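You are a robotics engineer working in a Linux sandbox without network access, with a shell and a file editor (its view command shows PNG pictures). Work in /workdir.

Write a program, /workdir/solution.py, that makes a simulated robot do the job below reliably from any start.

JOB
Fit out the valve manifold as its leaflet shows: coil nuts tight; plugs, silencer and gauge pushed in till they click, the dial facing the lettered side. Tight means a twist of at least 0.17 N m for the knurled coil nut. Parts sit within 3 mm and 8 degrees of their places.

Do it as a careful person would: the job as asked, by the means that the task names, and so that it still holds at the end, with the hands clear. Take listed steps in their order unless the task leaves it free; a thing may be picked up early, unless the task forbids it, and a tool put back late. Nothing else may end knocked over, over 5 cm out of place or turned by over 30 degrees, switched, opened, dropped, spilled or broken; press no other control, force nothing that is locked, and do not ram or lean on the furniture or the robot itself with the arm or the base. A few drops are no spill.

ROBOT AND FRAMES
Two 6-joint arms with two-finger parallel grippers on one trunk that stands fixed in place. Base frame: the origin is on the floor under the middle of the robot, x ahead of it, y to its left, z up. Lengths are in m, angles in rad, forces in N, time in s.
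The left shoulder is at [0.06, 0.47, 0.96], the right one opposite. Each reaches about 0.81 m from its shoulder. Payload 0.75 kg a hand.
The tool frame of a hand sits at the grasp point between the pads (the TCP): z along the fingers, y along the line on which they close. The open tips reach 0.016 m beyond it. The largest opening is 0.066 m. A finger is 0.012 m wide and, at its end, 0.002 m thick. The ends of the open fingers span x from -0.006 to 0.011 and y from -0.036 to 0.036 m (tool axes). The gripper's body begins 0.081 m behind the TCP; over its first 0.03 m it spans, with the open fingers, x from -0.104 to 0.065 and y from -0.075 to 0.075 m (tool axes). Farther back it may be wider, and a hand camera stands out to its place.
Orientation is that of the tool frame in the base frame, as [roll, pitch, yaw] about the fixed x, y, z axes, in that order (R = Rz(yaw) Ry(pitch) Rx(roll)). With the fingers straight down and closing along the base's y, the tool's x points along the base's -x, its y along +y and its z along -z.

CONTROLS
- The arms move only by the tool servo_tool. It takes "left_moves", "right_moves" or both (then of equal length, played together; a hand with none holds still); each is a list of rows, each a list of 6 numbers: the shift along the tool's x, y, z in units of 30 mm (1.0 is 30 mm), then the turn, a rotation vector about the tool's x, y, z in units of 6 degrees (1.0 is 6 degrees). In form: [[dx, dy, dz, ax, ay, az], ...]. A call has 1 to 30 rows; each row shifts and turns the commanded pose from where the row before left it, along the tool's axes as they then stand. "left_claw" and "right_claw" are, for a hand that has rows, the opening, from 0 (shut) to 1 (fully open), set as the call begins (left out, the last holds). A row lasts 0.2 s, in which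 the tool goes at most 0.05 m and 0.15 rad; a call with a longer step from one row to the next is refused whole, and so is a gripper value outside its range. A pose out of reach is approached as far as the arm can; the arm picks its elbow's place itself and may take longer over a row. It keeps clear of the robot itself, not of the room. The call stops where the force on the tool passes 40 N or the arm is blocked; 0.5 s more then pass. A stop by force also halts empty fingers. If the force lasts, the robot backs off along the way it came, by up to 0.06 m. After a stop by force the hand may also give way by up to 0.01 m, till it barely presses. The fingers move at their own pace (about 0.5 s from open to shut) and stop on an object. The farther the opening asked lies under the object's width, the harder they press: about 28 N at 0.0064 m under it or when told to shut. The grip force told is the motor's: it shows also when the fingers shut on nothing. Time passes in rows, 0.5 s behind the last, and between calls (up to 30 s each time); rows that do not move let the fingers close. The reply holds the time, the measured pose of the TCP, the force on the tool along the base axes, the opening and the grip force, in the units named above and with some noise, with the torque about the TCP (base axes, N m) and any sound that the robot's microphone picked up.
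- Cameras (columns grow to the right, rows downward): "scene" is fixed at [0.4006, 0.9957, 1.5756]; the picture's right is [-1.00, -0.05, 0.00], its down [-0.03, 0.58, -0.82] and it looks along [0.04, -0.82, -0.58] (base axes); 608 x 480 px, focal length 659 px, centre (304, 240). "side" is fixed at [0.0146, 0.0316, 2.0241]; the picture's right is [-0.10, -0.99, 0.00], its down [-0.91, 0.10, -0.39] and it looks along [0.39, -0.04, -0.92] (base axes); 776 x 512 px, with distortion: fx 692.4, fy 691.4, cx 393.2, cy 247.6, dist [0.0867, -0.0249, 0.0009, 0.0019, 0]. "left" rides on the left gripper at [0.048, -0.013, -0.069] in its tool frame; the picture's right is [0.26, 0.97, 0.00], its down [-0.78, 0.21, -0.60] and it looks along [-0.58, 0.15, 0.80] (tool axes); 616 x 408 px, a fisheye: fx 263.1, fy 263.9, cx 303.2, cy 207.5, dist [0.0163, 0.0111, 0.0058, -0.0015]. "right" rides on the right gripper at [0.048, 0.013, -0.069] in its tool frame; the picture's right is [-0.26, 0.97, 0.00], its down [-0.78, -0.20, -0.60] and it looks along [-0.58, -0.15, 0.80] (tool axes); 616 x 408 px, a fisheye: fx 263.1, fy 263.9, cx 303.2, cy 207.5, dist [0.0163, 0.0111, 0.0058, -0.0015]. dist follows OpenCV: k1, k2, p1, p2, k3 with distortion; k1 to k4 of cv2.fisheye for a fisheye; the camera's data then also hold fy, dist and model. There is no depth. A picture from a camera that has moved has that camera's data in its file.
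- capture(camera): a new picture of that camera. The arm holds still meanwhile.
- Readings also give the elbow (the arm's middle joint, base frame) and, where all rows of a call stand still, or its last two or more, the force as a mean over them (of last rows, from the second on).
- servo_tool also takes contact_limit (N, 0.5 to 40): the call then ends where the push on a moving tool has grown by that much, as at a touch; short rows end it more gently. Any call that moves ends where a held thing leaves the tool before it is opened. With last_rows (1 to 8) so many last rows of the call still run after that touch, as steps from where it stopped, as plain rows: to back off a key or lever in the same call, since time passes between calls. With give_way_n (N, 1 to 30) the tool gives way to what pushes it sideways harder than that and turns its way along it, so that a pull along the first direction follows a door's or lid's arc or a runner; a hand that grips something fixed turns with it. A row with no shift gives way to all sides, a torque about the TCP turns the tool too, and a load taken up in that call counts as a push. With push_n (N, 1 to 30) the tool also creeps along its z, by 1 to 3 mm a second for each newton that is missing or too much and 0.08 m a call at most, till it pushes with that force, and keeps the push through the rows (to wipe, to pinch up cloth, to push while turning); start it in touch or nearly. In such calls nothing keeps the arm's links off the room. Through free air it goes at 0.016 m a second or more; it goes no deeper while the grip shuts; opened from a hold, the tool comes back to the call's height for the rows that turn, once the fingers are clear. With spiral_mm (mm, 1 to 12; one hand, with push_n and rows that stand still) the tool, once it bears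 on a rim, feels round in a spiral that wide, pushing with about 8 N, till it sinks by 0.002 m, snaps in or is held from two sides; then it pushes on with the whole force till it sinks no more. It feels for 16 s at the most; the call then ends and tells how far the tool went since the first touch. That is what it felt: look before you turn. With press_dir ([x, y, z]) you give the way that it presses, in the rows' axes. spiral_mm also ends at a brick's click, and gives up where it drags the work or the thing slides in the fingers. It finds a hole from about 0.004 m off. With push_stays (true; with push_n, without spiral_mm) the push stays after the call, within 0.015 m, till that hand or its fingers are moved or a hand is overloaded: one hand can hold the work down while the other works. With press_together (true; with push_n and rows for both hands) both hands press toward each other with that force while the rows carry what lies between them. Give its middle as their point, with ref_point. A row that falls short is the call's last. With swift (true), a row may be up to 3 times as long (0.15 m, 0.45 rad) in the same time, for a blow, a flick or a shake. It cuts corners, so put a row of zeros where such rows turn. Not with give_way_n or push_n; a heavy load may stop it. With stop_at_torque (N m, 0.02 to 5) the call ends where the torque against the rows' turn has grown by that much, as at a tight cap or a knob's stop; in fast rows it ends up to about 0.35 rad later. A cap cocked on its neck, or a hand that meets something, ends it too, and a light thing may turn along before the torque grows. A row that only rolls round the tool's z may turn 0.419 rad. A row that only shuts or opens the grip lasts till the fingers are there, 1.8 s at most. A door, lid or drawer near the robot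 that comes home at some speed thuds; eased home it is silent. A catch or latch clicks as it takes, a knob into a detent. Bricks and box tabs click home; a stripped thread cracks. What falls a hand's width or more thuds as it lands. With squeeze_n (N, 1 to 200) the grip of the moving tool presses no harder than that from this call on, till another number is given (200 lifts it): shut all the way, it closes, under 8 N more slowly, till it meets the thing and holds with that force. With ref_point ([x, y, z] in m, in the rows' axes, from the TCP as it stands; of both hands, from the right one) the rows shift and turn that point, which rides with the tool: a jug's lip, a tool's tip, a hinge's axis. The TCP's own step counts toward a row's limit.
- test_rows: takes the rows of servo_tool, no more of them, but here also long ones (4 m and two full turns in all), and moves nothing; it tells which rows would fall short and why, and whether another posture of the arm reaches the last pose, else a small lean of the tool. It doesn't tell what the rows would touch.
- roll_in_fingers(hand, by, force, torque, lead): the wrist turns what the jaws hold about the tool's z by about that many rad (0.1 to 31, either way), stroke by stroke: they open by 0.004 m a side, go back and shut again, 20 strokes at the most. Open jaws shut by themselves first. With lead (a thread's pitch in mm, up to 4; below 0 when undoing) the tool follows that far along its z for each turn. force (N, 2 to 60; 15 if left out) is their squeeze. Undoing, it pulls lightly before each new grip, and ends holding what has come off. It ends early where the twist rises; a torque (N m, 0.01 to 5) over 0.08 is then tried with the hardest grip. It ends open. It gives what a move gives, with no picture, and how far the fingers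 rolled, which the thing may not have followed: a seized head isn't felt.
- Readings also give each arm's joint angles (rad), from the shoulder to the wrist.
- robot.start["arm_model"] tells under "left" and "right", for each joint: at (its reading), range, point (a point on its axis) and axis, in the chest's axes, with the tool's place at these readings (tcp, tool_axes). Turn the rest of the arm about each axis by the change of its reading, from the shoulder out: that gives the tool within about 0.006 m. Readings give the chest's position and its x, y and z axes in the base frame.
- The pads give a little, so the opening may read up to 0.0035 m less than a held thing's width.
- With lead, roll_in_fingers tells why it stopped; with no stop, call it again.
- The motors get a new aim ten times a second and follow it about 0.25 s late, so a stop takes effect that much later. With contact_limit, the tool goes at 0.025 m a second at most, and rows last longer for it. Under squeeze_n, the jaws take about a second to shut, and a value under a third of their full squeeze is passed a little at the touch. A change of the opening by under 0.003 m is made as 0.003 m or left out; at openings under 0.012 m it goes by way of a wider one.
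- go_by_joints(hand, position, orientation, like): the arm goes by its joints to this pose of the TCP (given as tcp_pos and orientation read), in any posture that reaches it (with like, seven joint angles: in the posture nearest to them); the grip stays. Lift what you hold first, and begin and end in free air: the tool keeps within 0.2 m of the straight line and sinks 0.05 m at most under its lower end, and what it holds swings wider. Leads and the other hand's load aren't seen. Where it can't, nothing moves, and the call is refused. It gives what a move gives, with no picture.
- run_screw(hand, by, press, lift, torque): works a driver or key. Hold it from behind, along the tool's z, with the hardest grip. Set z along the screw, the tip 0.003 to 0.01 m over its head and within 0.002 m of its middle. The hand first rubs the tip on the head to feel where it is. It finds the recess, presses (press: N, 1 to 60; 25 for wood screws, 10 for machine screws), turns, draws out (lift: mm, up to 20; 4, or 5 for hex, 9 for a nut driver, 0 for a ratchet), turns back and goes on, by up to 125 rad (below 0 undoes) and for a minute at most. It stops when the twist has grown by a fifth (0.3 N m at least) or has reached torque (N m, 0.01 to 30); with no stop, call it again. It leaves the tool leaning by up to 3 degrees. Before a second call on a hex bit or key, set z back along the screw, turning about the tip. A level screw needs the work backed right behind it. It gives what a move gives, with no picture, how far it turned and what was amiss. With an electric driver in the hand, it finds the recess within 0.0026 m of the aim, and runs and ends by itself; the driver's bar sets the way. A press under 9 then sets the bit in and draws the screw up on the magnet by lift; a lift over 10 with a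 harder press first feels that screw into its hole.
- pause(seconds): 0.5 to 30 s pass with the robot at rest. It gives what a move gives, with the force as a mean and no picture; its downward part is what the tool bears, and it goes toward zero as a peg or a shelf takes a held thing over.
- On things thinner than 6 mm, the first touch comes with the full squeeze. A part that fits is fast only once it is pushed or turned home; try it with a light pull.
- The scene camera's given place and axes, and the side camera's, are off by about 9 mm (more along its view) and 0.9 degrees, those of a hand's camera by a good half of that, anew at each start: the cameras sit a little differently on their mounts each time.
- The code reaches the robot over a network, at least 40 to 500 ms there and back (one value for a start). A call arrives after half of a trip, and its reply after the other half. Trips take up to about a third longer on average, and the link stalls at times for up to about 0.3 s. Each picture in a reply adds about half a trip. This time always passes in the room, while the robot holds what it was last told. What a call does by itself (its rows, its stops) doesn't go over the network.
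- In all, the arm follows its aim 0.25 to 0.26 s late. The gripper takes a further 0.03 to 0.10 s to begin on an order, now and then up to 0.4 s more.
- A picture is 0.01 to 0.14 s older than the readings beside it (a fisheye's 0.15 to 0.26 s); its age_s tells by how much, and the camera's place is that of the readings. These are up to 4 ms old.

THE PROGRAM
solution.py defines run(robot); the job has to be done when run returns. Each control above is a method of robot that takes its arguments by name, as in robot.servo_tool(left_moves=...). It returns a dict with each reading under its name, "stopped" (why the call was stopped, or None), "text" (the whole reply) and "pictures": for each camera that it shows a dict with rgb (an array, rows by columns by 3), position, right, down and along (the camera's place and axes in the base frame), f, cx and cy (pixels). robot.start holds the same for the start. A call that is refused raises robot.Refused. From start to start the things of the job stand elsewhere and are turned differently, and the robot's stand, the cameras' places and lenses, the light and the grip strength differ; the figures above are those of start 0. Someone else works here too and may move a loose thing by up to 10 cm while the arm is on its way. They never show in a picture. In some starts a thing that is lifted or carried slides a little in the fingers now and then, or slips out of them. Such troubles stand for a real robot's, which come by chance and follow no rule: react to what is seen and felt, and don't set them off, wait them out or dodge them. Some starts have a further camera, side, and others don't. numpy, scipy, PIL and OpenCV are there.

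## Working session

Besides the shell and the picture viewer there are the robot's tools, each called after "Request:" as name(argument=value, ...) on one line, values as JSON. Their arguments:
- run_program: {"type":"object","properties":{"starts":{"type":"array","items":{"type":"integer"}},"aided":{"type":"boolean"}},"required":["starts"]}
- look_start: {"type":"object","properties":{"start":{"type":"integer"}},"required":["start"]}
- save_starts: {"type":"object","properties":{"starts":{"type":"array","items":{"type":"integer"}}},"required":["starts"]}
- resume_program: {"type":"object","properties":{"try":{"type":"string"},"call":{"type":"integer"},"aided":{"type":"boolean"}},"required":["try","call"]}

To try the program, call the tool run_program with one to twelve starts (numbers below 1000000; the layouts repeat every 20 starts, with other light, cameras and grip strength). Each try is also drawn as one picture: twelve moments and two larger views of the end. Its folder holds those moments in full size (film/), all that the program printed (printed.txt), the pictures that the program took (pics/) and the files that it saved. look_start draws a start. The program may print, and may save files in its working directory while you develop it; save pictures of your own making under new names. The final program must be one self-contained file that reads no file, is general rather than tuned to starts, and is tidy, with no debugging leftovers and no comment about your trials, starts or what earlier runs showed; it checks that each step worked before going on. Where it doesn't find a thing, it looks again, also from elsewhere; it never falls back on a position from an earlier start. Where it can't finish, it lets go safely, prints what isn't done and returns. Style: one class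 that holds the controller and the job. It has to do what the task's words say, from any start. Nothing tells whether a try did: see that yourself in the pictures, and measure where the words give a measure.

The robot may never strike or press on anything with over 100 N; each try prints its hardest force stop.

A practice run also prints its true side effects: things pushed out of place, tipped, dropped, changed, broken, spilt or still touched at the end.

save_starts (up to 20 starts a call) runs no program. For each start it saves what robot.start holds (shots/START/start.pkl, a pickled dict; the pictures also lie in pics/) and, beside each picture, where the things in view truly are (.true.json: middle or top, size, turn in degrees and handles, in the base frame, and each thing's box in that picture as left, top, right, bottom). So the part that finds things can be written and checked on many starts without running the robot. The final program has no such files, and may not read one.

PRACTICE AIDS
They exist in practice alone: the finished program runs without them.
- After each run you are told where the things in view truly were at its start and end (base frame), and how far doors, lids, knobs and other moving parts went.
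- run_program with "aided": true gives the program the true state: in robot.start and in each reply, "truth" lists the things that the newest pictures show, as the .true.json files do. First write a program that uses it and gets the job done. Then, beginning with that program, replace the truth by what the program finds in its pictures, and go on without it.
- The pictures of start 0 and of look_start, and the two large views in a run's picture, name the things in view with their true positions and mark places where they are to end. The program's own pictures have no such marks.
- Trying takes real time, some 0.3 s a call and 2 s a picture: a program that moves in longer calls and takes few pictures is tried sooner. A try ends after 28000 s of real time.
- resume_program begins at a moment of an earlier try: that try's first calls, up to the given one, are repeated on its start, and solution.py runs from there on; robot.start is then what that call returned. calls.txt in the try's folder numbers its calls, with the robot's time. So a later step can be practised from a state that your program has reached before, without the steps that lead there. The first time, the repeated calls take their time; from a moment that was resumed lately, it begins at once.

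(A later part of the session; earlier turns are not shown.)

```bash
cd /workdir/dev; cat geo.py kin.py dbg.py rec.py pb.sh tr.sh res.sh
```

```text
"""Fit out a valve manifold: coils, coil nuts, blanking plugs, silencer and gauge."""
from collections import Counter
from itertools import permutations
from types import SimpleNamespace as Record

import cv2
import numpy as np
from scipy.ndimage import map_coordinates
from scipy.spatial.transform import Rotation

MM = 0.001
DEG = np.pi / 180
UP = np.array([0.0, 0.0, 1.0])
YAWS = np.arange(24) * 15 * DEG


# ---------------------------------------------------------------- rigid motions

def turn(vector):
    return cv2.Rodrigues(np.asarray(vector, float))[0]


def turn_of(matrix):
    return Rotation.from_matrix(matrix).as_rotvec()


def frame(position=(0, 0, 0), axes=None):
    pose = np.eye(4)
    pose[:3, 3] = position
    if axes is not None:
        pose[:3, :3] = axes
    return pose


def inverse(pose):
    return frame(-pose[:3, :3].T @ pose[:3, 3], pose[:3, :3].T)


def apply(pose, points):
    return np.asarray(points, float) @ pose[:3, :3].T + pose[:3, 3]


def nudge(step):
    """The pose that a small shift and turn (six numbers) stand for."""
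    return frame(step[:3], turn(step[3:]))


def step_of(pose):
    return np.r_[pose[:3, 3], turn_of(pose[:3, :3])]


def unit(vectors):
    return vectors / np.maximum(np.linalg.norm(vectors, axis=-1, keepdims=True), 1e-12)


def wrap(angle, period=2 * np.pi):
    return (angle + period / 2) % period - period / 2


def heading(pose):
    return np.arctan2(pose[1, 0], pose[0, 0])


def raised(pose, height):
    return frame(height * UP) @ pose


def upright(position, yaw):
    return frame(position, turn([0, 0, yaw]))


def untwisted(pose, like):
    """The pose, turned about its own z axis so as to come nearest to another."""
    return pose @ upright((0, 0, 0), heading(inverse(pose) @ like))


# ---------------------------------------------------------------- pictures

def make_view(picture):
    """A picture with its lens, its reported place and its colour channels."""
    rgb = np.asarray(picture["rgb"], np.float32)
    red, green, blue = cv2.split(cv2.GaussianBlur(rgb, (0, 0), 0.7))
    grey = (red + green + blue) / 3
    channels = np.stack([grey, -grey, blue - red, red - green, (red + green) / 2 - blue, grey])
    axes = np.array([picture["right"], picture["down"], picture["along"]], float).T
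    view = Record(
        rgb=rgb, grey=grey, channels=channels, size=np.array(grey.shape[::-1]),
        focal=np.array([picture["f"], picture.get("fy", picture["f"])]),
        centre=np.array([picture["cx"], picture["cy"]]), model=picture.get("model"),
        dist=np.asarray(picture.get("dist", np.zeros(5)), float),
        pose=frame(picture["position"], Rotation.from_matrix(axes).as_matrix()))
    view.masks = {}
    view.contrast = 0.05 * cv2.GaussianBlur(grey, (0, 0), 2.5) + 2.0
    return view


def project(view, points):
    """Pixels of points that are given in the camera's frame."""
    x, y, z = np.moveaxis(np.asarray(points, float), -1, 0)
    k = view.dist
    if view.model == "fisheye":
        radius = np.maximum(np.hypot(x, y), 1e-12)
        angle = np.arctan2(radius, z)
        a2 = angle ** 2
        scale = angle * (1 + a2 * (k[0] + a2 * (k[1] + a2 * (k[2] + a2 * k[3])))) / radius
        u, v = x * scale, y * scale
    else:
        x, y = x / np.maximum(z, 1e-3), y / np.maximum(z, 1e-3)
        r2 = np.minimum(x * x + y * y, 1.5)
        scale = 1 + r2 * (k[0] + r2 * (k[1] + r2 * k[4]))
        u = x * scale + 2 * k[2] * x * y + k[3] * (r2 + 2 * x * x)
        v = y * scale + k[2] * (r2 + 2 * y * y) + 2 * k[3] * x * y
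    return np.stack([u, v], -1) * view.focal + view.centre


def rays(view, pixels):
    """Unit rays, in the camera's frame, through pixels."""
    aim = (np.asarray(pixels, float) - view.centre) / view.focal
    flat = aim.copy()
    for _ in range(8):
        if view.model == "fisheye":
            angle = np.maximum(np.linalg.norm(flat, axis=-1, keepdims=True), 1e-9)
            ray = np.concatenate([flat * np.sin(angle) / angle, np.cos(angle)], -1)
        else:
            ray = np.concatenate([flat, np.ones_like(flat[..., :1])], -1)
        flat += aim - (project(view, ray) - view.centre) / view.focal
    return unit(ray)


def in_picture(view, pixels, margin=4):
    inside = np.all((pixels > margin) & (pixels < view.size - 1 - margin), axis=-1)
    if view.model == "fisheye":
        inside &= np.linalg.norm(pixels - view.centre, axis=-1) < 1.1 * view.focal[0] - margin
    return inside


# ---------------------------------------------------------------- shapes

LIGHT, DARK, BLUE, RED, BRASS, ANY, UNSEEN = range(7)


def solid(foot, head, tint, round_sides=False, creases=ANY, spacing=2.0):
    """A convex solid between two outlines (mm), with points along its edges."""
    foot, head = np.asarray(foot, float) * MM, np.asarray(head, float) * MM
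    middle = (foot.mean(0) + head.mean(0)) / 2
    following = np.roll(np.arange(len(foot)), -1)
    normals = unit(np.vstack([np.cross(foot[following] - foot + head[following] - head, head - foot),
                              [np.cross(cap[1] - cap[0], cap[2] - cap[1]) for cap in (foot, head)]]))
    anchors = np.vstack([foot, foot[:1], head[:1]])
    normals *= np.sign(np.sum(normals * (anchors - middle), 1))[:, None]
    rows = []
    for i, j in enumerate(following):
        for a, b, other, smooth in ((foot[i], foot[j], -2, False), (head[i], head[j], -1, False),
                                    (foot[j], head[j], j, round_sides)):
            count = int(np.linalg.norm(b - a) / (spacing * MM) + 0.47)
            if other < 0 and round_sides:
                count = max(count, 1)
            for share in (np.arange(count) + 0.5) / max(count, 1):
                rows.append(np.r_[a + share * (b - a), unit(b - a), normals[i], normals[other],
                                  tint, UNSEEN if smooth else creases])
    planes = np.c_[normals, np.sum(normals * anchors, 1)]
    return Record(edges=np.array(rows).reshape(-1, 14), planes=planes, middle=middle, tint=tint,
                  radius=np.linalg.norm(np.vstack([foot, head]) - middle, axis=1).max())


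def box(x, y, z, tint, **options):
    corners = [(x[0], y[0]), (x[1], y[0]), (x[1], y[1]), (x[0], y[1])]
    return solid([c + (z[0],) for c in corners], [c + (z[1],) for c in corners], tint, **options)


def drum(x, y, z, radius, tint, sides=32, lying=False, **options):
    """A cylinder or cone along z; lying, it runs along x, and x is then its height."""
    angles = (np.arange(sides) + 0.5) * 2 * np.pi / sides
    rims = [np.c_[x + r * np.cos(angles), y + r * np.sin(angles), np.full(sides, level)]
            for r, level in zip(np.broadcast_to(radius, 2), z)]
    return solid(*[rim[:, ::-1] if lying else rim for rim in rims], tint, round_sides=sides > 8, **options)


def disc(x, y, z, radius, tint, **options):
    return drum(x, y, (z, z + 0.02), radius, tint, creases=UNSEEN, **options)


def moved(shape, pose):
    """The solids of a shape, carried into another frame."""
    axes, result = pose[:3, :3], []
    for part in shape:
        edges = part.edges.copy()
        edges[:, :12] = (edges[:, :12].reshape(-1, 3) @ axes.T).reshape(-1, 12)
        edges[:, :3] += pose[:3, 3]
        normals = part.planes[:, :3] @ axes.T
        result.append(Record(edges=edges, planes=np.c_[normals, part.planes[:, 3] + normals @ pose[:3, 3]],
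                             middle=apply(pose, part.middle), radius=part.radius, tint=part.tint))
    return result


def entry(part, eye, sights, margin=0.0):
    """At what multiple of each sight from the eye it enters a solid, grown by a margin; infinite if it misses."""
    rate = sights @ part.planes[:, :3].T
    share = (part.planes[:, 3] + margin - part.planes[:, :3] @ eye) / np.where(rate == 0, 1e-12, rate)
    enter = np.where(rate < 0, share, 0).max(1, initial=0)
    return np.where(enter < np.where(rate >= 0, share, np.inf).min(1, initial=np.inf), enter, np.inf)


def hidden(shape, eye, points, margin=-0.05 * MM):
    """Which points the solids, grown by a margin, hide from the eye."""
    result = np.zeros(len(points), bool)
    sights = points - eye
    directions = unit(sights)
    for part in shape:
        offset = part.middle - eye
        near = np.flatnonzero(~result & (offset @ offset - (directions @ offset) ** 2
                                         < (part.radius + 2 * abs(margin)) ** 2))
        result[near] = entry(part, eye, sights[near], margin) < 1
    return result


def clearance(shape, others, most=10 * MM):
    """About how far two groups of solids stay apart, up to the most that matters."""
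    gap = most
    for one in shape:
        for other in others:
            if np.linalg.norm(one.middle - other.middle) - one.radius - other.radius < gap:
                gap = min(gap, *[(a.edges[::2, :3] @ b.planes[:, :3].T - b.planes[:, 3]).max(1).min()
                                 for a, b in ((one, other), (other, one))])
    return gap


def outline(view, shape, pose, covers=()):
    """The edge points of a shape (pose in the camera's frame) that the camera should see."""
    eye = inverse(pose)[:3, 3]
    edges = np.vstack([part.edges for part in shape])
    first = np.sum(edges[:, 6:9] * (eye - edges[:, :3]), 1) > 0
    second = np.sum(edges[:, 9:12] * (eye - edges[:, :3]), 1) > 0
    tints = np.where(first & second, edges[:, 13], edges[:, 12]).astype(int)
    keep = np.flatnonzero((first | second) & (tints != UNSEEN))
    keep = keep[in_picture(view, project(view, apply(pose, edges[keep, :3])))]
    keep = keep[~hidden(shape, eye, edges[keep, :3])]
    keep = keep[~hidden(covers, np.zeros(3), apply(pose, edges[keep, :3]), 1.0 * MM)]
    edges, tints = edges[keep], tints[keep]
    points = edges[:, :3]
    pixels = project(view, apply(pose, points))
    along = unit(project(view, apply(pose, points + 0.1 * MM * edges[:, 3:6])) - pixels)
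    outward = project(view, apply(pose, points + 0.1 * MM * (edges[:, 6:9] + edges[:, 9:12]))) - pixels
    normals = along[:, ::-1] * [1, -1]
    normals *= np.where(np.sum(normals * outward, 1) < 0, -1, 1)[:, None]
    distinct = np.ones(len(points), bool)
    for tint in (RED, BRASS):
        own = np.flatnonzero(tints == tint)
        if len(own):
            beyond = eye + 2 * rays(view, pixels[own] + 1.5 * normals[own]) @ pose[:3, :3]
            distinct[own] = ~hidden([part for part in shape if part.tint == tint], eye, beyond)
    return Record(points=points[distinct], pixels=pixels[distinct], normals=normals[distinct], tints=tints[distinct])


def edge_strength(view, seen, offsets):
    """How well the picture shows each expected edge, at offsets along its normal."""
    spots = seen.pixels[:, None] + seen.normals[:, None] * np.r_[offsets - 0.75, offsets + 0.75][:, None]
    layers = np.broadcast_to(seen.tints[:, None], spots.shape[:2])
    values = map_coordinates(view.channels, [layers, spots[..., 1], spots[..., 0]], order=1, mode="nearest")
    drop = values[:, :len(offsets)] - values[:, len(offsets):]
    drop = np.where(layers[:, :1] == ANY, np.abs(drop), drop)
    return drop / map_coordinates(view.contrast, seen.pixels.T[::-1], order=1, mode="nearest")[:, None]


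def match_edges(view, seen, reach):
    """For each expected edge point: how far off the picture's edge lies, and how clear it is."""
    offsets = np.arange(-reach - 0.5, reach + 0.51, 0.5)
    strength = edge_strength(view, seen, offsets)
    inner = strength[:, 1:-1]
    peaks = (inner >= strength[:, :-2]) & (inner > strength[:, 2:]) & (inner > 0.7)
    merit = np.where(peaks, np.sqrt(np.abs(inner)) * np.exp(-0.5 * (offsets[1:-1] / reach) ** 2), 0)
    best = merit.argmax(1) + 1
    index = np.arange(len(best))
    before, top, after = (strength[index, best + k] for k in (-1, 0, 1))
    fine = 0.25 * (before - after) / np.minimum(before - 2 * top + after, -1e-6)
    return offsets[best] + np.clip(fine, -0.25, 0.25), np.where(merit.max(1) > 0, np.clip(top / 3, 0, 1), 0)


# ---------------------------------------------------------------- the arms

JOINTS = [0, 1, 3, 4, 5, 6]  # the third listed joint never turns
DOWN = np.diag([-1.0, 1.0, -1.0])
TIP = 16.6 * MM  # from the TCP to the fingertips
STRAIGHT_ELBOW, STRAIGHT_WRIST = 0.21, 0.12  # the least bends with which the arm stays under control
SOFTNESS = np.array([6.4, 3, 2.4, 13, 13, 60]) / 1000  # of each joint, in rad per N m
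OPEN = 66 * MM
CLEAR = 0.14  # a height over the mat at which the TCP passes over everything
SLIDING_FORCE, LIFT = 8.0, 3.5  # N for each hand: to slide the bare manifold, and to lighten it meanwhile
STROKE = 2.9  # how far the last joint turns to either side
TIGHT = 0.21  # N m: the twist asked for, and what the joint's friction may add to its reading
WORK_AREA = (0.2, 0.42)  # how far from the manifold, in x and y, its parts are looked for


def forward(arm, joints):
    """The tool's pose at these joint angles, and its motion for each joint."""
    pose, points, axes = np.eye(4), [], []
    for point, axis, angle in zip(arm.points, arm.axes, joints - arm.zero):
        points.append(apply(pose, point))
        axes.append(pose[:3, :3] @ axis)
        rotation = turn(axis * angle)
        pose = pose @ frame(point - rotation @ point, rotation)
    pose = pose @ arm.tool
    return pose, np.hstack([np.cross(axes, pose[:3, 3] - points), axes]).T


def solve(arm, goal, joints):
    """Joint angles near the given ones that reach the goal; None if there are none."""
    joints = np.array(joints, float)
    for _ in range(40):
        pose, rates = forward(arm, joints)
        miss = np.r_[goal[:3, 3] - pose[:3, 3], turn_of(goal[:3, :3] @ pose[:3, :3].T)]
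        if np.abs(miss).max() < 1e-6:
            return joints
        step = np.linalg.solve(rates.T @ rates + 1e-6 * np.eye(6), rates.T @ miss)
        joints += step / max(1, np.abs(step[:5]).max() / 0.4)
        joints[2] = max(joints[2], STRAIGHT_ELBOW)
    return None


def bearing(arm, point):
    """The direction from the shoulder to a point, seen from above."""
    return np.arctan2(point[1] - arm.points[0, 1], point[0] - arm.points[0, 0])


def play(arm, joints):
    """How far the command runs ahead of each joint when that turns backward and forward."""
    reach = np.linalg.norm((forward(arm, joints)[0][:3, 3] - arm.points[0])[:2])
    return MM * np.array([[-2.5, -63 * reach, -6, -4.5, -6, -4.5], [2.5, 15 * reach, 9, 2.5, 1, 4.5]])


def rows_for(arm, aims):
    """The rows that take the arm's command through these joint angles, each with the angles it leads to."""
    commanded, rows = forward(arm, arm.aim)[0], []
    for aim in aims:
        aim = np.r_[aim[:2], max(aim[2], STRAIGHT_ELBOW), aim[3:]]
        step = step_of(inverse(commanded) @ forward(arm, aim)[0])
        count = int(max(np.linalg.norm(step[:3]) / 0.045, np.linalg.norm(step[3:]) / 0.14)) + 1
        for share in np.arange(1, count + 1) / count:
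            part = inverse(nudge(step * (share - 1 / count))) @ nudge(step * share)
            rows.append(((step_of(part) / np.repeat([30 * MM, 6 * DEG], 3)).tolist(), aim))
        commanded = commanded @ nudge(step)
    return rows


def hand_axes(yaw, lean=0.0):
    """Fingers down with the camera looking along yaw, then leant so that they point that way."""
    return turn([0, 0, yaw]) @ turn([0, -lean, 0]) @ DOWN

    # DEBUG
    def note(self, *a):
        print(*[np.round(x, 2) if isinstance(x, (np.ndarray, float)) else x for x in a])

    def note_call(self, control, arguments, reply):
        assert reply['time'] < 1900, 'TIME CAP'
        extra = {k: v for k, v in arguments.items() if not k.endswith('_moves') and k not in ('hand', 'press_dir')}
        extra = ' '.join('%s=%.2f' % (k.split('_')[-1] if 'claw' in k else k, v) for k, v in extra.items())
        for arm in self.arms:
            if arm.name + '_moves' in arguments or arguments.get('hand') == arm.name:
                self.note(' #%d[%.0f]' % (len(self.robot.log) - 1, reply['time']), arm.name[0], control[:5], len(arguments.get(arm.name + '_moves', [])), extra or '', 'p', np.round(self.pose(arm)[:3, 3] * 1000, 1),
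                      'F', np.round(arm.force).astype(int), 'w %.1f' % (arm.opening * 1000), 'g %.0f' % reply[arm.name + '_gripper_force'], 'Tz %.2f' % reply[arm.name + '_wrist_torque'][2], (reply['stopped'] or '')[:90],
                      *['%s: %s' % (k, reply[k]) for k in reply if not k.startswith(('left', 'right', 'chest', 'stop', 'text', 'time', 'pictures'))])

    def note_fit(self, name, view, shape, pose, covers, fit):
        self.nfit = getattr(self, 'nfit', 0) + 1
        W = view.pose @ pose
        self.note('fit%03d' % self.nfit, name, 'sup', fit.support, getattr(fit, 'like', ''), fit.count, W[:3, 3] * 1000, turn_of(W[:3, :3]) / DEG)
        s = outline(view, shape, pose, covers)
        im = cv2.resize(np.clip(view.rgb[..., ::-1] * 1.3, 0, 255).astype(np.uint8), None, fx=2, fy=2, interpolation=cv2.INTER_CUBIC)
        for p in s.pixels:
            cv2.circle(im, (int((2 * p[0] + .5) * 16), int((2 * p[1] + .5) * 16)), 14, (0, 255, 0), -1, cv2.LINE_AA, 4)
        cv2.imwrite('fit%03d.jpg' % self.nfit, cv2.rotate(im, cv2.ROTATE_180) if view.model == 'fisheye' else im)

    def checkpoint(self, name):
        import pickle
        d = {k: v for k, v in self.__dict__.items() if k not in ('robot', 'body') and not callable(v)}
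        class P(pickle.Pickler):
            def persistent_id(s, o):
                return o.name if isinstance(o, Record) and hasattr(o, 'shape') and hasattr(o, 'name') else None
        P(open('ck_%s.pkl' % name, 'wb')).dump(d)
        print('CHECKPOINT', name, 'call', len(self.robot.log) - 1, 'clock', round(time.time() % 10000))

    @classmethod
    def restore(cls, robot, blob):
        import pickle, base64, io
        class U(pickle.Unpickler):
            def persistent_load(s, n):
                return {k.name: k for k in (COIL, NUT, PLUG, SILENCER, GAUGE)}[n]
        self = cls.__new__(cls)
        self.__dict__.update(U(io.BytesIO(base64.b64decode(blob))).load())
        self.robot, self.body = robot, manifold_shape()
        return self

    def note_view(self, arm, view):
        import pickle
        pickle.dump(dict(i=len(self.robot.log) - 1, arm=arm.name, pose=view.pose, mount=arm.mount, opening=arm.opening, state=self.state.copy(),
                         held=arm.held and (arm.held.kind.name, arm.held.pose)), open('views.pkl', 'ab'))


import pickle, traceback, time, builtins
np.set_printoptions(suppress=True, linewidth=200)
_out = open('dbg.txt', 'w', buffering=1)
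def print(*a):
    builtins.print(*a, file=_out)
class Rec:
    def __init__(s, r):
        s.r = r; s.start = r.start; s.Refused = r.Refused; s.log = [('start', {}, r.start)]
    def __getattr__(s, n):
        def f(**kw):
            o = getattr(s.r, n)(**kw); s.log.append((n, kw, o)); return o
        return f
_run = run
def run(robot):
    r = Rec(robot)
    try: _run(r)
    except Exception: print(traceback.format_exc()[-600:]); builtins.print('CRASH')
    pickle.dump(r.log, open('log.pkl', 'wb'))
for d in /workdir/runs/$1*; do sed -n '/^VARIANT/,/^END/p' $d/dbg.txt | awk '/^VARIANT/{printf "\n%s\n",$0} /TROUBLE/{print} /servo (8|10|12) / && /w [12]/{match($0,/F \[[^]]*\]/); f=substr($0,RSTART+3,RLENGTH-4); split(f,a," "); if($0~/limit/) printf "%sSTOP ",$2; else if ($0~/stopped/) printf "%sX ",$2; else printf "%s%.0f ",$2,sqrt(a[1]^2+a[2]^2+a[3]^2)} /^slide miss/{m=$0} /^END/{print m}'; done
# troubles of a batch of runs
for d in /workdir/runs/$1*; do echo "== $(basename $d) $(grep -h VARIANT $d/dbg.txt | head -1) snaps $(grep -c 'heard: snap' $d/dbg.txt) stops $(grep -c 'passed its limit' $d/dbg.txt)"; grep -n "^fitting\|^putting\|^clearing\|^survey\|^finding\|Given\|Not done\|Error\|heard: [^s]" $d/dbg.txt | sed 's/ #\([0-9]*\)\[\([0-9]*\).*heard/ #\1 heard/' | cut -c1-110 | head -${2:-14}; done
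# usage: res.sh RUN CHECKPOINT BODYFILE files...   (BODYFILE: body of run(), with `self`)
cd /workdir/dev
run=$1; ck=$2; body=$3; shift 3
{ echo; echo; echo "def run(robot):"; echo "    self = ManifoldFitter.restore(robot, '$(base64 -w0 ../runs/$run/ck_$ck.pkl)')"; echo "    left, right = self.arms"; sed 's/^/    /' $body; } > /tmp/tail.py
sh mk.sh "$@" /tmp/tail.py
python3 -c "import ast;ast.parse(open('/workdir/solution.py').read())"
grep "CHECKPOINT $ck " ../runs/$run/dbg.txt
```

```bash
cd /workdir/dev; cat vis.py det.py; diff old/job1.py job1.py
```

```text
# ---------------------------------------------------------------- fitting shapes to pictures

def pixel_rates(view, seen, pose):
    """How far each edge point moves along its normal for each small move of the shape."""
    points = apply(pose, seen.points)
    rates = np.stack([np.sum((project(view, points + 1e-5 * axis) - seen.pixels) * seen.normals, 1)
                      for axis in pose[:3, :3].T], 1) / 1e-5
    return np.c_[rates, np.cross(seen.points, rates)]


def refine(view, shape, pose, guess, covariance, covers=(), reaches=(4, 3, 2, 1.5)):
    """Pull a shape's pose onto the picture's edges; the guess holds it by its covariance."""
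    prior = np.linalg.inv(covariance)
    evidence, support, count = np.zeros((6, 6)), 0.0, 0
    for reach in reaches:
        seen = outline(view, shape, pose, covers)
        count = len(seen.points)
        if count < 12:
            return Record(pose=guess, covariance=covariance, evidence=0 * evidence, support=0.0, count=count)
        offsets, clarity = match_edges(view, seen, reach)
        rates = pixel_rates(view, seen, pose)
        drift, step = step_of(inverse(guess) @ pose), np.zeros(6)
        for width in (reach, reach / 2, max(reach / 4, 0.5)):
            weights = clarity / (1 + ((offsets - rates @ step) / width) ** 2) ** 2
            evidence = rates.T @ (rates * weights[:, None])
            step = np.linalg.solve(evidence + prior, rates.T @ (weights * offsets) - prior @ drift)
        support = float(np.mean(np.minimum(2 * clarity, 1) * (np.abs(offsets - rates @ step) < 0.9)))
        pose = pose @ nudge(step)
    return Record(pose=pose, covariance=np.linalg.inv(evidence + prior), evidence=evidence,
                  support=support, count=count)


def slopes(view):
    if not hasattr(view, "slopes"):
        smooth = [cv2.GaussianBlur(channel, (0, 0), 1.2) for channel in view.channels]
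        view.slopes = np.stack([np.stack(np.gradient(s)[::-1], -1) / view.contrast[..., None] for s in smooth])
    return view.slopes


def slide(view, shape, pose, radius, covers=(), keep=1):
    """The best few poses that a shift across the picture, by up to radius pixels, gives."""
    seen = outline(view, shape, pose, covers)
    if len(seen.points) < 12:
        return []
    some = slice(None, None, len(seen.points) // 300 + 1)
    steps = np.arange(-(radius // 2), radius // 2 + 1) * 2
    shifts = np.stack(np.meshgrid(steps, steps), -1)
    spots = np.clip(np.rint(seen.pixels[some] + shifts[:, :, None]).astype(int), 0, view.size - 1)
    drop = -np.sum(slopes(view)[seen.tints[some], spots[..., 1], spots[..., 0]] * seen.normals[some], -1)
    scores = np.clip(np.where(seen.tints[some] == ANY, 0.5 * np.abs(drop), drop), -0.3, 1).mean(-1).astype(np.float32)
    peaks = np.argwhere(scores >= cv2.dilate(scores, np.ones((5, 5), np.uint8)))
    peaks = sorted(peaks, key=lambda peak: -scores[tuple(peak)])[:keep]
    middle = apply(pose, seen.points.mean(0))
    aim = project(view, middle)
    return [(scores[tuple(peak)],
             frame(rays(view, aim + shifts[tuple(peak)]) * np.linalg.norm(middle) - middle) @ pose) for peak in peaks]


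def locate(view, shape, guess, covariance, covers=(), radius=12, variants=None, tries=2):
    """Search round a guess (or variants of it) and refine the likeliest matches."""
    found = [match for pose in variants or [guess] for match in slide(view, shape, pose, radius, covers, tries)]
    found = [pose for _, pose in sorted(found, key=lambda match: -match[0])[:tries]] or [guess]
    fits = [refine(view, shape, pose, guess, covariance, covers) for pose in found]
    return max(fits, key=lambda fit: fit.support)


def spread(shift, angle):
    return np.diag(np.r_[np.broadcast_to(shift, 3) * MM, np.broadcast_to(angle, 3) * DEG] ** 2)


# ---------------------------------------------------------------- the kit, in mm

PORTS = {"P": (-30, 66, 3), "A": (-30, 18, 4), "B": (-30, -24, 4), "R": (-30, -66, 5)}
STEMS = [(22, 56), (22, 0), (22, -56)]
BLOCK_TOP, PORT_TOP, STEM_TOP = 40, 51.3, 85
HOLDER_RIM = np.array([25, 29, 0]) * MM  # how far the holder of the push-in parts reaches beyond them


def manifold_shape():
    shape = [box((-54, 54), (-108, 108), (0, 7.8), DARK, creases=UNSEEN, spacing=3),
             box((-47.7, 47.5), (-87.8, 87.8), (7.8, BLOCK_TOP), ANY, spacing=3),
             box((-9, 9), (87.8, 100), (15, 32), UNSEEN, creases=UNSEEN)]
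    for x, y, bore in PORTS.values():
        shape += [drum(x, y, (BLOCK_TOP, 49.5), bore + 4.3, ANY, sides=20, creases=UNSEEN),
                  drum(x, y, (49.5, PORT_TOP), bore + 5.2, BLUE, creases=UNSEEN),
                  disc(x, y, PORT_TOP, bore + 0.2, ANY, sides=16)]
    for x, y in STEMS:
        shape += [drum(x, y, (BLOCK_TOP, 73.8), 6.4, ANY, creases=UNSEEN),
                  drum(x, y, (73.8, 76), (6.4, 3), UNSEEN, sides=12, creases=UNSEEN),
                  drum(x, y, (76, STEM_TOP), 3, ANY, sides=12, creases=UNSEEN)]
        shape += [box((x - 13.7, x + 13.7), (y + side * 16, y + side * 20), (BLOCK_TOP, 44), DARK, creases=UNSEEN)
                  for side in (-1, 1)]
    return shape


def finger_shape(opening):
    """Both fingers in the tool's frame: the wedges that show sharp edges, and the bulk behind."""
    shape = []
    for side in (1, -1):
        def section(x, y, z):
            return [(a, side * (opening / MM / 2 + b), z)
                    for a, b in ((x[0], y[0]), (x[1], y[0]), (x[1], y[1]), (x[0], y[1]))]
        root = section((-22.6, 19), (5.75, 26.7), -40)
        wedge = solid(section((-2.1, 7.8), (0.05, 1.7), 16.6), root, DARK, creases=UNSEEN)
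        wedge.edges[wedge.edges[:, 2] < -34 * MM, 12] = UNSEEN
        shape += [wedge, solid(section((-22.6, 23), (5.75, 30), -40), section((-30, 32), (7, 40), -90),
                               UNSEEN, creases=UNSEEN)]
    return shape


def hand_shape(opening):
    """The fingers, the camera and the gripper's body, in the tool's frame."""
    return finger_shape(opening) + [box((28, 78), (-34, 34), (-100, -60), UNSEEN, spacing=5),
                                    box((-104, 65), (-75, 75), (-111, -81), UNSEEN, spacing=10)]


def coil_shape():
    return [box((-15.75, 15.75), (-14.75, 14.75), (0, 36.05), DARK, creases=UNSEEN),
            box((15.75, 29.3), (-11.45, 11.45), (6.2, 30.1), BRASS, creases=UNSEEN),
            box((-15.8, -15.75), (-10.2, 10.2), (12.5, 25), LIGHT, creases=UNSEEN),
            disc(0, 0, -0.02, 6.83, DARK, sides=20), disc(0, 0, 36.05, 6.83, DARK, sides=20)]


def turned_shape(tint, *tiers):
    """A round part, from tiers of (heights, radii)."""
    return [drum(0, 0, heights, radii, tint, sides=56, creases=UNSEEN, spacing=1) for heights, radii in tiers]


def nut_shape():
    return (turned_shape(BRASS, ((0, 2.9), 8), ((2.9, 12.3), 12), ((12.3, 13.3), (12, 11.3)))
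            + [disc(0, 0, -0.02, 7.9, ANY, sides=48), disc(0, 0, -0.04, 4.3, DARK, sides=20),
               disc(0, 0, 13.3, 4.3, DARK, sides=20)])


def plug_shape():
    return turned_shape(RED, ((0.15, 3.15), 7.8), ((3.15, 17.6), 6.4), ((17.6, 19.9), 7.86))


def silencer_shape():
    return turned_shape(BRASS, ((0, 5.8), 9.28), ((5.8, 28.65), 8.37), ((28.65, 35.6), (8.37, 5.97)))


def gauge_shape():
    return [box((-5.7, 5.7), (-5.7, 5.7), (0.1, 11), BRASS, creases=UNSEEN),
            drum(29.5, 0, (-11.1, 10.4), 19.87, DARK, sides=48, lying=True, creases=UNSEEN),
            drum(29.5, 0, (-11.15, -11.1), 18.2, LIGHT, sides=48, lying=True, creases=UNSEEN)]


def part_kind(name, count, shape, tint, grips, rests, tube=0, pushes=(), **sizes):
    """Grips: (turn, offset along x, width) for each way to take it; a round part has just one.
    Rests: the turns about x and y with which it can lie. Tube: the radius of its push-in end.
    Pushes: the forces (N) with which to push that home, one after the other.
    Sizes: its height and half width, how high its foot waits above the mat, how far above its
    seat it first meets the manifold, and how high over its foot the fingers take it."""
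    whole = shape + (turned_shape(RED if tint == RED else BRASS, ((-11, 0), tube)) if tube else [])
    return Record(name=name, count=count, shape=shape, whole=whole, tint=tint, tube=tube, pushes=pushes,
                  round=len(grips) == 1,
                  grips=[(yaw * DEG, offset * MM, width * MM) for yaw, offset, width in grips],
                  rests=[frame(axes=turn([x * DEG, y * DEG, 0])) for x, y in rests],
                  **{key: value * MM for key, value in sizes.items()})


COIL = part_kind("coil", 3, coil_shape(), DARK, [(0, 0, 29.5), (180, 0, 29.5), (90, 6.8, 45), (-90, 6.8, 45)],
                 [(0, 0), (90, 0), (-90, 0), (0, -90), (0, 90), (180, 0)],
                 height=36, radius=16, waits=0, meets=45, waist=21)
NUT = part_kind("coil nut", 3, nut_shape(), BRASS, [(0, 0, 24)], [(0, 0), (0, 90), (0, 180)],
                height=13.3, radius=12, waits=0, meets=9, waist=8)
PLUG = part_kind("plug", 2, plug_shape(), RED, [(0, 0, 14)], [(0, 90)], tube=3.9, pushes=(25, 28, 30),
                 height=20, radius=7, waits=19.7, meets=11, waist=10.5)
SILENCER = part_kind("silencer", 1, silencer_shape(), BRASS, [(0, 0, 16.7)], [(0, 92)], tube=4.9, pushes=(22, 24, 30),
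                     height=35.6, radius=8.5, waits=19.7, meets=11, waist=15)
GAUGE = part_kind("gauge", 1, gauge_shape(), DARK, [(0, 0, 39.7), (180, 0, 39.7), (90, 0, 21.5), (-90, 0, 21.5)],
                  [(0, 90), (0, -90), (65, 0), (-65, 0)], tube=2.9, pushes=(18, 14, 17),
                  height=49.4, radius=17, waits=19.7, meets=11, waist=28)


COIL.upended, NUT.upended = (frame((0, 0, z * MM), turn([np.pi, 0, 0])) for z in (36.05, 16.2))


def seat_for(kind, name, x, y, z):
    return Record(kind=kind, name=name, pose=frame(np.array([x, y, z]) * MM), approached=False, clicked=False)


def leaflet():
    """The seats on the manifold, in the order in which the leaflet fills them."""
    seats = [seat_for(kind, "%s %d" % (kind.name, 3 - i), *STEMS[i], z)
             for kind, z in ((COIL, BLOCK_TOP + 0.5), (NUT, 77.3)) for i in (2, 1, 0)]
    return seats + [seat_for(kind, "%s in port %s" % (kind.name, port), *PORTS[port][:2], PORT_TOP + 1)
                    for kind, port in ((PLUG, "A"), (PLUG, "B"), (SILENCER, "R"), (GAUGE, "P"))]


def lowest(shape, pose):
    return min(apply(pose, part.edges[:, :3])[:, 2].min() for part in shape)


def tilt(pose):
    """How far a pose's z axis is from straight up."""
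    return np.arccos(np.clip(pose[2, 2], -1, 1))


def resting(kind, rest, spot, yaw):
    """The pose of a part that lies that way with its middle over a spot on a surface."""
    pose = upright(spot, yaw) @ rest @ frame(-kind.height / 2 * UP)
    return raised(pose, spot[2] - lowest(kind.whole, pose))


# ---------------------------------------------------------------- finding things in a whole picture

def blue_spots(view):
    """The middles of the blue patches in a picture, largest first."""
    red, green, blue = cv2.split(cv2.GaussianBlur(view.rgb, (0, 0), 1.0))
    mask = (blue - red > 0.33 * blue + 6) & (blue > 1.05 * green)
    _, _, stats, _ = cv2.connectedComponentsWithStats(mask.astype(np.uint8))
    stats = sorted((s for s in stats[1:] if s[4] >= 8), key=lambda s: -s[4])[:14]
    return np.array([s[:2] + (s[2:4] - 1) / 2 for s in stats]).reshape(-1, 2)


def find_manifold(view, camera, shape, covers=()):
    """The manifold's pose in the camera's frame, from its row of blue rings; None if it isn't there."""
    spots = blue_spots(view)
    if len(spots) < 3:
        return None
    rings = np.array([(x, y, PORT_TOP) for x, y, _ in PORTS.values()]) * MM
    sights = rays(view, spots) @ camera[:3, :3].T
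    below = np.flatnonzero(sights[:, 2] < -0.15)
    guesses = []
    for i, j in permutations(below, 2):
        first, last = sights[i] / -sights[i, 2], sights[j] / -sights[j, 2]
        for a, b in ((0, 3), (0, 2), (1, 3)):
            height = (rings[a, 1] - rings[b, 1]) / np.linalg.norm(first - last)
            pose = upright((0, 0, 0), np.arctan2(*(first - last)[1::-1]) - np.pi / 2)
            pose[:3, 3] = camera[:3, 3] + height * first - apply(pose, rings[a])
            pose = inverse(camera) @ pose
            expected = project(view, apply(pose, rings))
            misses = np.linalg.norm(expected[:, None] - spots, axis=2).min(1) / np.linalg.norm(spots[i] - spots[j])
            if np.sum(misses < 0.06) >= 3 and 0.04 < height < 1.6:
                guesses.append((np.minimum(misses, 0.06).sum(), pose))
    best = None
    for _, pose in sorted(guesses, key=lambda guess: guess[0])[:4]:
        pivot = frame(rings.mean(0))
        leans = [pose @ pivot @ frame(axes=turn([0, a * DEG, 0])) @ inverse(pivot) for a in (-6, -3, 0, 3, 6)]
        fit = locate(view, shape, pose, spread(15, 5), covers, radius=6, variants=leans)
        fit = refine(view, shape, fit.pose, pose, spread(15, 5), covers)
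        if best is None or fit.support > best.support:
            best = fit
        if best.support > 0.75:
            break
    return best if best is not None and best.support > 0.55 else None


def tint_mask(view, tint):
    """How much each pixel looks like the tint, from 0 to 1."""
    if tint not in view.masks:
        red, green, blue = cv2.split(cv2.GaussianBlur(view.rgb, (0, 0), 1.0) + 4)
        if tint == RED:
            share = (1 - np.maximum(green, blue) / red - 0.25) / 0.2
        elif tint == BRASS:
            share = np.minimum((1 - blue / green - 0.1) / 0.15, (red / green - 0.88) / 0.1)
            share = np.minimum(share, (green / red - 0.5) / 0.1)
        else:
            share = (0.7 - (view.grey + 4) / np.percentile(view.grey + 4, 70)) / 0.2
        view.masks[tint] = np.clip(share, 0, 1).astype(np.float32)
    return view.masks[tint]


def likely_sights(view, kind, level):
    """The directions, likeliest first, of patches with the part's colour and the size it has at that level."""
    pixels = np.stack(np.meshgrid(np.arange(0, view.size[0], 2), np.arange(0, view.size[1], 2)), -1)
    sights = rays(view, pixels) @ view.pose[:3, :3].T
    reach = (view.pose[2, 3] - level) / np.maximum(-sights[..., 2], 1e-3)
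    radius = view.focal[0] * kind.radius / np.maximum(reach, 0.03)
    mask = tint_mask(view, kind.tint)
    if kind.tint == DARK:  # a dial or a label counts with what surrounds it
        _, labels, stats, _ = cv2.connectedComponentsWithStats((mask == 0).astype(np.uint8), connectivity=4)
        mask = np.maximum(mask, (labels > 0) & (stats[labels, 4] < 5 * radius.max() ** 2))

    def ring(share):
        spots = [(pixels + share * radius[..., None] * [np.cos(a), np.sin(a)]).astype(np.float32)
                 for a in np.arange(12) * np.pi / 6]
        return np.mean([cv2.remap(mask, spot, None, cv2.INTER_LINEAR) for spot in spots], 0)

    scores = cv2.GaussianBlur((ring(0.5) + 2 * ring(0.85)) / 3 - 0.7 * ring(1.7), (0, 0), 1.5)
    scores[(reach > 0.5) | ~in_picture(view, pixels, 12)] = 0
    rows, columns = np.nonzero((scores >= cv2.dilate(scores, np.ones((9, 9), np.uint8))) & (scores > 0.15))
    return sights[rows, columns][np.argsort(-scores[rows, columns])]


def likeness(view, shape, pose, covers):
    """How much of a shape (pose in the camera's frame) has its own colours in the picture."""
    solids, eye = moved([part for part in shape if part.tint < ANY], pose), np.zeros(3)
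    corners = project(view, np.vstack([part.edges[:, :3] for part in solids]))
    pixels = np.stack(np.meshgrid(*np.linspace(corners.min(0), corners.max(0), 18).T), -1).reshape(-1, 2)
    sights = rays(view, pixels)
    depths = np.array([entry(part, eye, sights) for part in solids])
    own = np.flatnonzero(np.isfinite(depths.min(0)) & in_picture(view, pixels))
    own = own[~hidden(covers, eye, sights[own] * depths.min(0)[own, None], 1.0 * MM)]
    columns, rows = np.rint(pixels[own]).astype(int).T
    tints, grey = np.array([part.tint for part in solids])[depths.argmin(0)[own]], view.grey[rows, columns] + 4
    shares = np.zeros(len(own))
    for tint in set(tints) - {LIGHT}:
        shares[tints == tint] = tint_mask(view, tint)[rows, columns][tints == tint]
    if np.any(tints == DARK):  # dials and labels are light by comparison with their housings
        lightness = grey / np.median(grey[tints == DARK])
        shares = np.where(tints == LIGHT, np.clip(lightness - 2, 0, 1), shares)
    return float(np.mean(shares)) if len(own) else 0.0


def fit_part(view, shape, guesses, shift, angle, covers, radius=12):
    """Fit a part near the best of some guesses. These, and the doubts (mm, degrees), are in the room's axes."""
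    variants = [inverse(view.pose) @ guess for guess in guesses]
    found = [match + (pose,) for pose in variants for match in slide(view, shape, pose, radius, covers, 2)]
    fits = []
    for _, pose, variant in sorted(found, key=lambda match: -match[0])[:3 + len(guesses) // 8]:
        axes = np.kron(np.eye(2), (view.pose @ variant)[:3, :3])
        fit = refine(view, shape, pose, variant, axes.T @ spread(shift, angle) @ axes, covers)
        fit.like = likeness(view, shape, fit.pose, covers)
        fit.merit = fit.support * fit.like * fit.count ** 0.25
        fit.support *= min(fit.like / 0.6, 1)
        fits.append(fit)
    best = max(fits, key=lambda fit: fit.merit, default=None)
    if best is None or best.count < 20:
        return Record(pose=guesses[0], support=0.0, count=0)
    best.pose = view.pose @ best.pose
    return best


def face_brightness(view, pose, points, normal, covers, least_slant):
    """The picture's brightness at points (mm) on a part's face; None unless that is in plain sight."""
    pose = inverse(view.pose) @ pose
    points = apply(pose, points * MM)
    middle, pixels = points.reshape(-1, 3).mean(0), project(view, points)
    if (np.linalg.norm(middle) > 0.2 or -unit(middle) @ pose[:3, :3] @ normal < np.sin(least_slant)
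            or not in_picture(view, pixels).all() or hidden(covers, np.zeros(3), points.reshape(-1, 3)).mean() > 0.1):
        return None
    return map_coordinates(view.grey + 4, [pixels[..., 1], pixels[..., 0]], order=1)


def label_inverted(view, pose, covers):
    """Whether a coil's label sits low and has the gap in its writing on the wrong side."""
    y, z = np.meshgrid(np.arange(-8, 8.1, 0.5), np.arange(9, 25, 0.5))
    shades = face_brightness(view, pose, np.stack([np.full_like(y, -15.8), y, z], -1), [-1, 0, 0], covers, 10 * DEG)
    if shades is None:
        return False
    writing = (z > 13) & (z < 20)
    gap = shades[writing & (np.abs(y + 2.2) < 0.6)].mean() - shades[writing & (np.abs(y - 2.2) < 0.6)].mean()
    return gap + shades[z > 21.5].mean() - shades[z < 12].mean() < -0.2 * np.ptp(shades)


def nut_inverted(view, pose, covers):
    """Whether a nut shows its collar where its smooth top should be, or the reverse."""
    angle, radius = np.meshgrid(YAWS, np.arange(5.8, 10.4, 0.3))
    ring = np.stack([radius * np.cos(angle), radius * np.sin(angle), np.full_like(angle, 13.3)], -1)
    for facing, smooth in ((pose, True), (pose @ NUT.upended, False)):
        shades = face_brightness(view, facing, ring, UP, covers, 35 * DEG)
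        if shades is not None:
            trend = np.polynomial.polynomial.polyfit(radius[:, 0], shades, 1)
            roughness = np.std(shades - trend[0] - trend[1] * radius, 0) / shades.mean(0)
            return (np.median(roughness) < 0.025) != smooth
    return False


def right_way_up(view, kind, pose, covers):
    """The pose, turned over if the part's markings show that it lies the other way up."""
    inverted = label_inverted(view, pose, covers) if kind is COIL else kind is NUT and nut_inverted(view, pose, covers)
    return pose @ kind.upended if inverted else pose
52c52
<     def haul(self, start, end):
---
>     def haul(self, start, end, pushing):
56,57c56,59
<         force = SLIDING_FORCE + 0.3 * len(self.fitted)
<         pulls = [np.r_[force * unit(way), LIFT] for _ in self.arms]
---
>         force, lift, rows, spread = SLIDING_FORCE + 0.3 * len(self.fitted), LIFT, 6, 0
>         if pushing:
>             force, lift, rows, spread = self.variant[:4]
>         pulls = [np.r_[force * unit(way) + [0, side * spread], lift] for side in (1, -1)]
67c69
<                 plans.append((arm, np.linspace(arm.aim, aim, 7)[1:]))
---
>                 plans.append((arm, np.linspace(arm.aim, aim, rows + 1)[1:]))
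77,78c79,80
<                 pull[:2] /= max(1, np.linalg.norm(pull[:2]) / (1.6 * force))
<                 pull[2] = np.clip(LIFT + 0.5 * miss[2] / MM, 0, 2 * LIFT)
---
>                 pull[:2] /= max(1, np.linalg.norm(pull[:2]) / (1.6 * force + spread))
>                 pull[2] = np.clip(lift + 0.5 * miss[2] / MM, 0, 2 * lift)
101c103
<         return np.abs(miss[:2]).max() < within and abs(miss[5]) < 5 * DEG
---
>         return np.linalg.norm(miss[:2]) < within and abs(miss[5]) < within / 0.12
107,109c109,111
<             opening, within = 24 * MM, 15 * MM
<             holds = [frame(np.array([-52, side * 91, 38]) * MM, hand_axes(-side * np.pi / 4, 20 * DEG))
<                      for side in (1, -1)]
---
>             opening, within = 34 * MM, 20 * MM
>             holds = [frame(np.array(self.variant[4]) * MM, hand_axes(-np.pi / 2, 35 * DEG)),
>                      frame(np.array([-30, -69, 60]) * MM, hand_axes(np.pi / 2, 35 * DEG))]
111c113
<             opening, within = 34 * MM, 8 * MM
---
>             opening, within = 34 * MM, 11 * MM
126,129c128,130
<                 if not pushing:
<                     self.grip(arm, 0)
<             while pushing or all(12 * MM < arm.opening < 23 * MM for arm in self.arms):
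<                 self.haul(self.manifold(), goals[0])
---
>                 self.grip(arm, 0)
>             while all(12 * MM < arm.opening < 23 * MM for arm in self.arms):
>                 self.haul(self.manifold(), goals[0], pushing)
134a136
>             for arm in self.arms:
```

```bash
cd /workdir/runs; grep -h -o "Tz [-0-9.]* [a-z].*" 03[345]*/dbg.txt 034*/printed.txt 2>/dev/null | sed 's/Tz [-0-9.]* //; s/[0-9.]\+/N/g' | cut -c1-130 | sort | uniq -c | sort -rn | head -20; grep -h -B3 -A3 "left the" 035*/dbg.txt | cut -c1-200 | head -30
```

```text
    127 stopped in row N (right hand): the force on the tool passed its limit at N N (the reading
     64 stopped in row N (left hand): the torque grew by the amount asked; the commanded pose is n
     38 stopped in row N (right hand): it sank and bears again, or is held from two sides; the co the right tool went since the first touc
     34 stopped in row N (left hand): the force on the tool passed its limit at N N (the readings
     26 stopped in row N (right hand): the held thing left the tool; the commanded pose is now the
     20 stopped in row N (right hand): the force on the tool passed its limit at N N (the readin
     10 stopped in row N (left hand): the held thing left the tool; the commanded pose is now the 
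      5 stopped in row N (left hand): it sank and bears again, or is held from two sides; the com the left tool went since the first touch
      3 stopped in row N (left hand): the torque grew by the amount asked; the commanded pose is 
      2 stopped in row N (right hand): it sank and bears again, or is held from two sides; the com the right tool went since the first tou
      2 stopped in row N (left hand): the force on the tool passed its limit at N N (the reading
      1 stopped in row N (right hand): the force on the tool passed its limit at N N (the reading heard: snap
      1 stopped in row N (left hand): the held thing left the tool; the commanded pose is now the
 #331[548] r servo 8  p [ 503.8 -120.9  786.8] F [-24 -11   7] w 24.6 g 4 Tz 0.24 
   miss [ 0.25  0.78 -2.06] pull [8.57 5.6  2.47]
   miss [-0.98  0.8  -2.39] pull [12.83  1.74  2.3 ]
 #332[550] l servo 3  p [502.1  60.2 786.3] F [-5  4  0] w 23.8 g 0 Tz 0.00 stopped in row 3 (right hand): the held thing left the tool; the commanded pose is now the
 #332[550] r servo 3  p [ 503.  -121.2  786.3] F [6 4 0] w 23.8 g 0 Tz 0.05 stopped in row 3 (right hand): the held thing left the tool; the commanded pose is now the
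 #333[551] l servo 2 claw=0.55 p [502.1  60.1 786.4] F [-4  5  0] w 35.6 g 0 Tz -0.03 
 #334[552] r servo 2 claw=0.55 p [ 502.7 -121.2  785.9] F [-1  2  0] w 35.6 g 0 Tz 0.01 
 #335[554] l servo 2  p [493.5  69.  829.9] F [ 12 -12  -5] w 35.6 g 0 Tz 0.04 
```

```bash
cd /workdir/dev; cat t10.py; cat drop.py; cat t4.py | head -40; cat devtools.py | head -60
```

```text
from t4 import *
import base64
F0=fitter('034_start42')
F=ManifoldFitter.restore(F0.robot, base64.b64encode(open('/workdir/runs/034_start42/ck_coil1.pkl','rb').read()))
arm=F.arms[0]
part=[p for p in F.loose if p.kind is COIL and p.disturbed][0]
print(part.pose)
obst=F.solids(part)+moved(F.body,F.manifold())
for w in F.grasps(part):
    tool=w.pose@w.grasp; q=F.joints_for(arm,tool,0.12); q2=F.joints_for(arm,raised(tool,F.state[14]+CLEAR-tool[2,3]),0.03)
    if q is not None: print(w.rank,round(180-tilt(tool)/DEG),q,q2 is not None,F.ease(arm,tool,w.width+.014,obst))
print(arm.limits, arm.points, arm.tool[:3,3])
for w in F.grasps(part):
    tool=w.pose@w.grasp
    if tool[0,2]>0.4:
        swing = bearing(arm, tool[:3, 3]) - bearing(arm, arm.tool[:3, 3])
        seed = np.array([arm.zero[0] + arm.axes[0, 2] * swing, 0.6, 1.1, 0, 1.3, 0])
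        seed[5] = turn_of(forward(arm, seed)[0][:3, :3].T @ tool[:3, :3])[2]
        print(w.rank,tool[:3,3],tool[:3,2],solve(arm,tool,seed))
for r in (.6,.65,.7,.75,.78):
    out=[]
    for lean in (0,10,20,30,40,50,60,70):
        q=F.joints_for(arm,frame(arm.points[0]*[1,1,0]+turn([0,0,-.6])@[r,0,.775],hand_axes(-.6,lean*DEG)),0.0)
        out.append(None if q is None else (round(q[2],2),round(q[4],2)))
    print(r,[o and tuple(map(float,o)) for o in out])
import types
_rise = self.rise; _dropped = Counter(); _rng = np.random.default_rng(SEED)
def rise(arm, height=45 * MM):
    _rise(arm, height)
    if arm.held is not None and not arm.held.engaged and _dropped[arm.held.kind.name] < DROPS.get(arm.held.kind.name, 0):
        _dropped[arm.held.kind.name] += 1
        p = self.pose(arm); a = _rng.uniform(-1, 1, 3)
        self.go(arm, frame(p[:3, 3] + [-0.02 + 0.02 * a[0], 0.02 * a[1], 0.005], turn(turn([0, 0, bearing(arm, p[:3, 3])]) @ [0, -LEAN * abs(a[2]), 0]) @ p[:3, :3]))
        print('DROP', arm.held.kind.name)
        held, arm.held = arm.held, None
        self.grip(arm, arm.opening + 10 * MM); arm.held = held
        self.grip(arm, 0, rows=4)
self.rise = rise
# offline: standing detection + likeness on recorded views
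import sys,time,glob
from devtools import *
exec(open('../solution.py').read().split('import pickle, traceback')[0])
np.set_printoptions(precision=2,suppress=True,linewidth=170)
def fitter(run):
    d=glob.glob('/workdir/runs/%s*'%run)[0]
    class R: pass
    r=R(); r.start=pickle.load(open(d+'/log.pkl','rb'))[0][2]; r.log=[]
    F=ManifoldFitter(r); F.home=upright((.55,-.03,.745),0); return F
if __name__=='__main__':
  for run,ks in (('026',(0,1,2,3,4,5,6,7,11)),('012',range(0,12))):
    V=run_views(run); F=fitter(run)
    for k in ks:
        v=V[k]; F.state=V[k+1].meta['state'] if k<8 else v.meta['state']; arm=F.arms[v.meta['arm']=='right']
        F.loose=[];F.holder_spots=[]; out=[]
        F.note=lambda *a: out.append('%s %d,%d %.2f/%.2f'%(a[1][-4:],*a[2][:2],a[4],a[5]))
        t=time.time()
        for kind in (PLUG,SILENCER,GAUGE) if arm.name=='right' else (COIL,NUT): F.spot_standing(arm,v,kind)
        print(run,k,'%.0fs'%(time.time()-t),' | '.join(out))
from core import *
import json, pickle
np.set_printoptions(precision=2,suppress=True,linewidth=170)
def load(path):
    p=json.load(open(path[:-4]+'.json')); p['rgb']=cv2.imread(path)[...,::-1]
    return make_view(p)
COL=[(255,255,0),(0,255,0),(0,255,255),(255,255,255),(255,0,255),(0,128,255)]
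def draw(view,seens,sc=3,gain=1.0,rot=True,crop=None):
    im=cv2.resize(np.clip(view.rgb[...,::-1]*gain,0,255).astype(np.uint8),None,fx=sc,fy=sc,interpolation=cv2.INTER_CUBIC)
    for s in seens:
        for p,t in zip(s.pixels,s.tints):
            q=(p+0.5)*sc-0.5
            cv2.circle(im,(int(round(q[0]*16)),int(round(q[1]*16))),14,COL[t],-1,cv2.LINE_AA,4)
    if crop is not None:
        P=np.vstack([s.pixels for s in seens]); a=np.maximum(P.min(0)-crop,0); b=np.minimum(P.max(0)+crop,view.size)
        im=im[int(a[1]*sc):int(b[1]*sc),int(a[0]*sc):int(b[0]*sc)]
    return cv2.rotate(im,cv2.ROTATE_180) if rot and view.model=='fisheye' else im
def tile(ims,out,cols=2):
    H=max(i.shape[0] for i in ims);W=max(i.shape[1] for i in ims)
    ims=[cv2.copyMakeBorder(i,0,H-i.shape[0],0,W-i.shape[1],0) for i in ims]
    while len(ims)%cols: ims.append(ims[0]*0)
    cv2.imwrite(out,np.vstack([np.hstack(ims[i:i+cols]) for i in range(0,len(ims),cols)]))
def bundle(make,par,views,poses,free,reaches=(6,4,3,2,2),covers=None,verbose=True,posesig=None,extra=None):
    """joint fit of shape parameters and poses (object in camera frame)"""
    par=dict(par); poses=list(poses); p0=list(poses)
    for reach in reaches:
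        sh=make(par); n=len(free); N=n+6*len(views); H=np.zeros((N,N)); g=np.zeros(N); rs=[]
        E0=np.vstack([s.edges for s in sh]); dE=[]
        for k in free:
            for eps in (1e-3,-1e-3):
                E=np.vstack([s.edges for s in make({**par,k:par[k]+eps})])
                if len(E)==len(E0): break
            dE.append((E[:,:3]-E0[:,:3])/eps)
        from scipy.spatial import cKDTree
        tr=cKDTree(E0[:,:3])
        for i,(v,T) in enumerate(zip(views,poses)):
            s=outline(v,sh,T,covers[i] if covers else ()); off,w=match_edges(v,s,reach); idx=tr.query(s.points)[1]
            w=w*np.clip(1-(off/(reach+0.5))**2,0,1)**2/(1+(off/1.0)**2)
            J=np.zeros((len(off),N))
            for j in range(n): J[:,j]=np.sum((project(v,apply(T,s.points+dE[j][idx]*0.01))-s.pixels)*s.normals,1)/0.01
            for j in range(6):
                d=np.zeros(6);d[j]=1e-5
                J[:,n+6*i+j]=np.sum((project(v,apply(T@nudge(d),s.points))-s.pixels)*s.normals,1)/1e-5
            H+=J.T@(J*w[:,None]); g+=J.T@(w*off); rs.append((np.sqrt((w*off**2).sum()/w.sum()),np.mean((w>0.1)&(abs(off)<1))))
            if posesig is not None:
                sl=slice(n+6*i,n+6*i+6); W=np.diag(1/np.array(posesig)**2); H[sl,sl]+=W; g[sl]-=W@step_of(inverse(p0[i])@T)
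        H[np.arange(n),np.arange(n)]+=0.5
        d=np.linalg.solve(H+1e-3*np.eye(N),g)
        for j,k in enumerate(free): par[k]+=d[j]
        poses=[T@nudge(d[n+6*i:n+6*i+6]) for i,T in enumerate(poses)]
    if verbose: print(np.array(rs).T); print({k:round(float(par[k]),2) for k in free})
    return par,poses
def run_views(run):
    import glob
    d=glob.glob('/workdir/runs/%s*'%run)[0]
    log=pickle.load(open(d+'/log.pkl','rb')); f=open(d+'/views.pkl','rb'); out=[]
    while True:
        try: m=pickle.load(f)
        except EOFError: return out
        v=make_view(log[m['i']][2]['pictures'][m['arm']]); v.pose=m['pose']; v.meta=m
```

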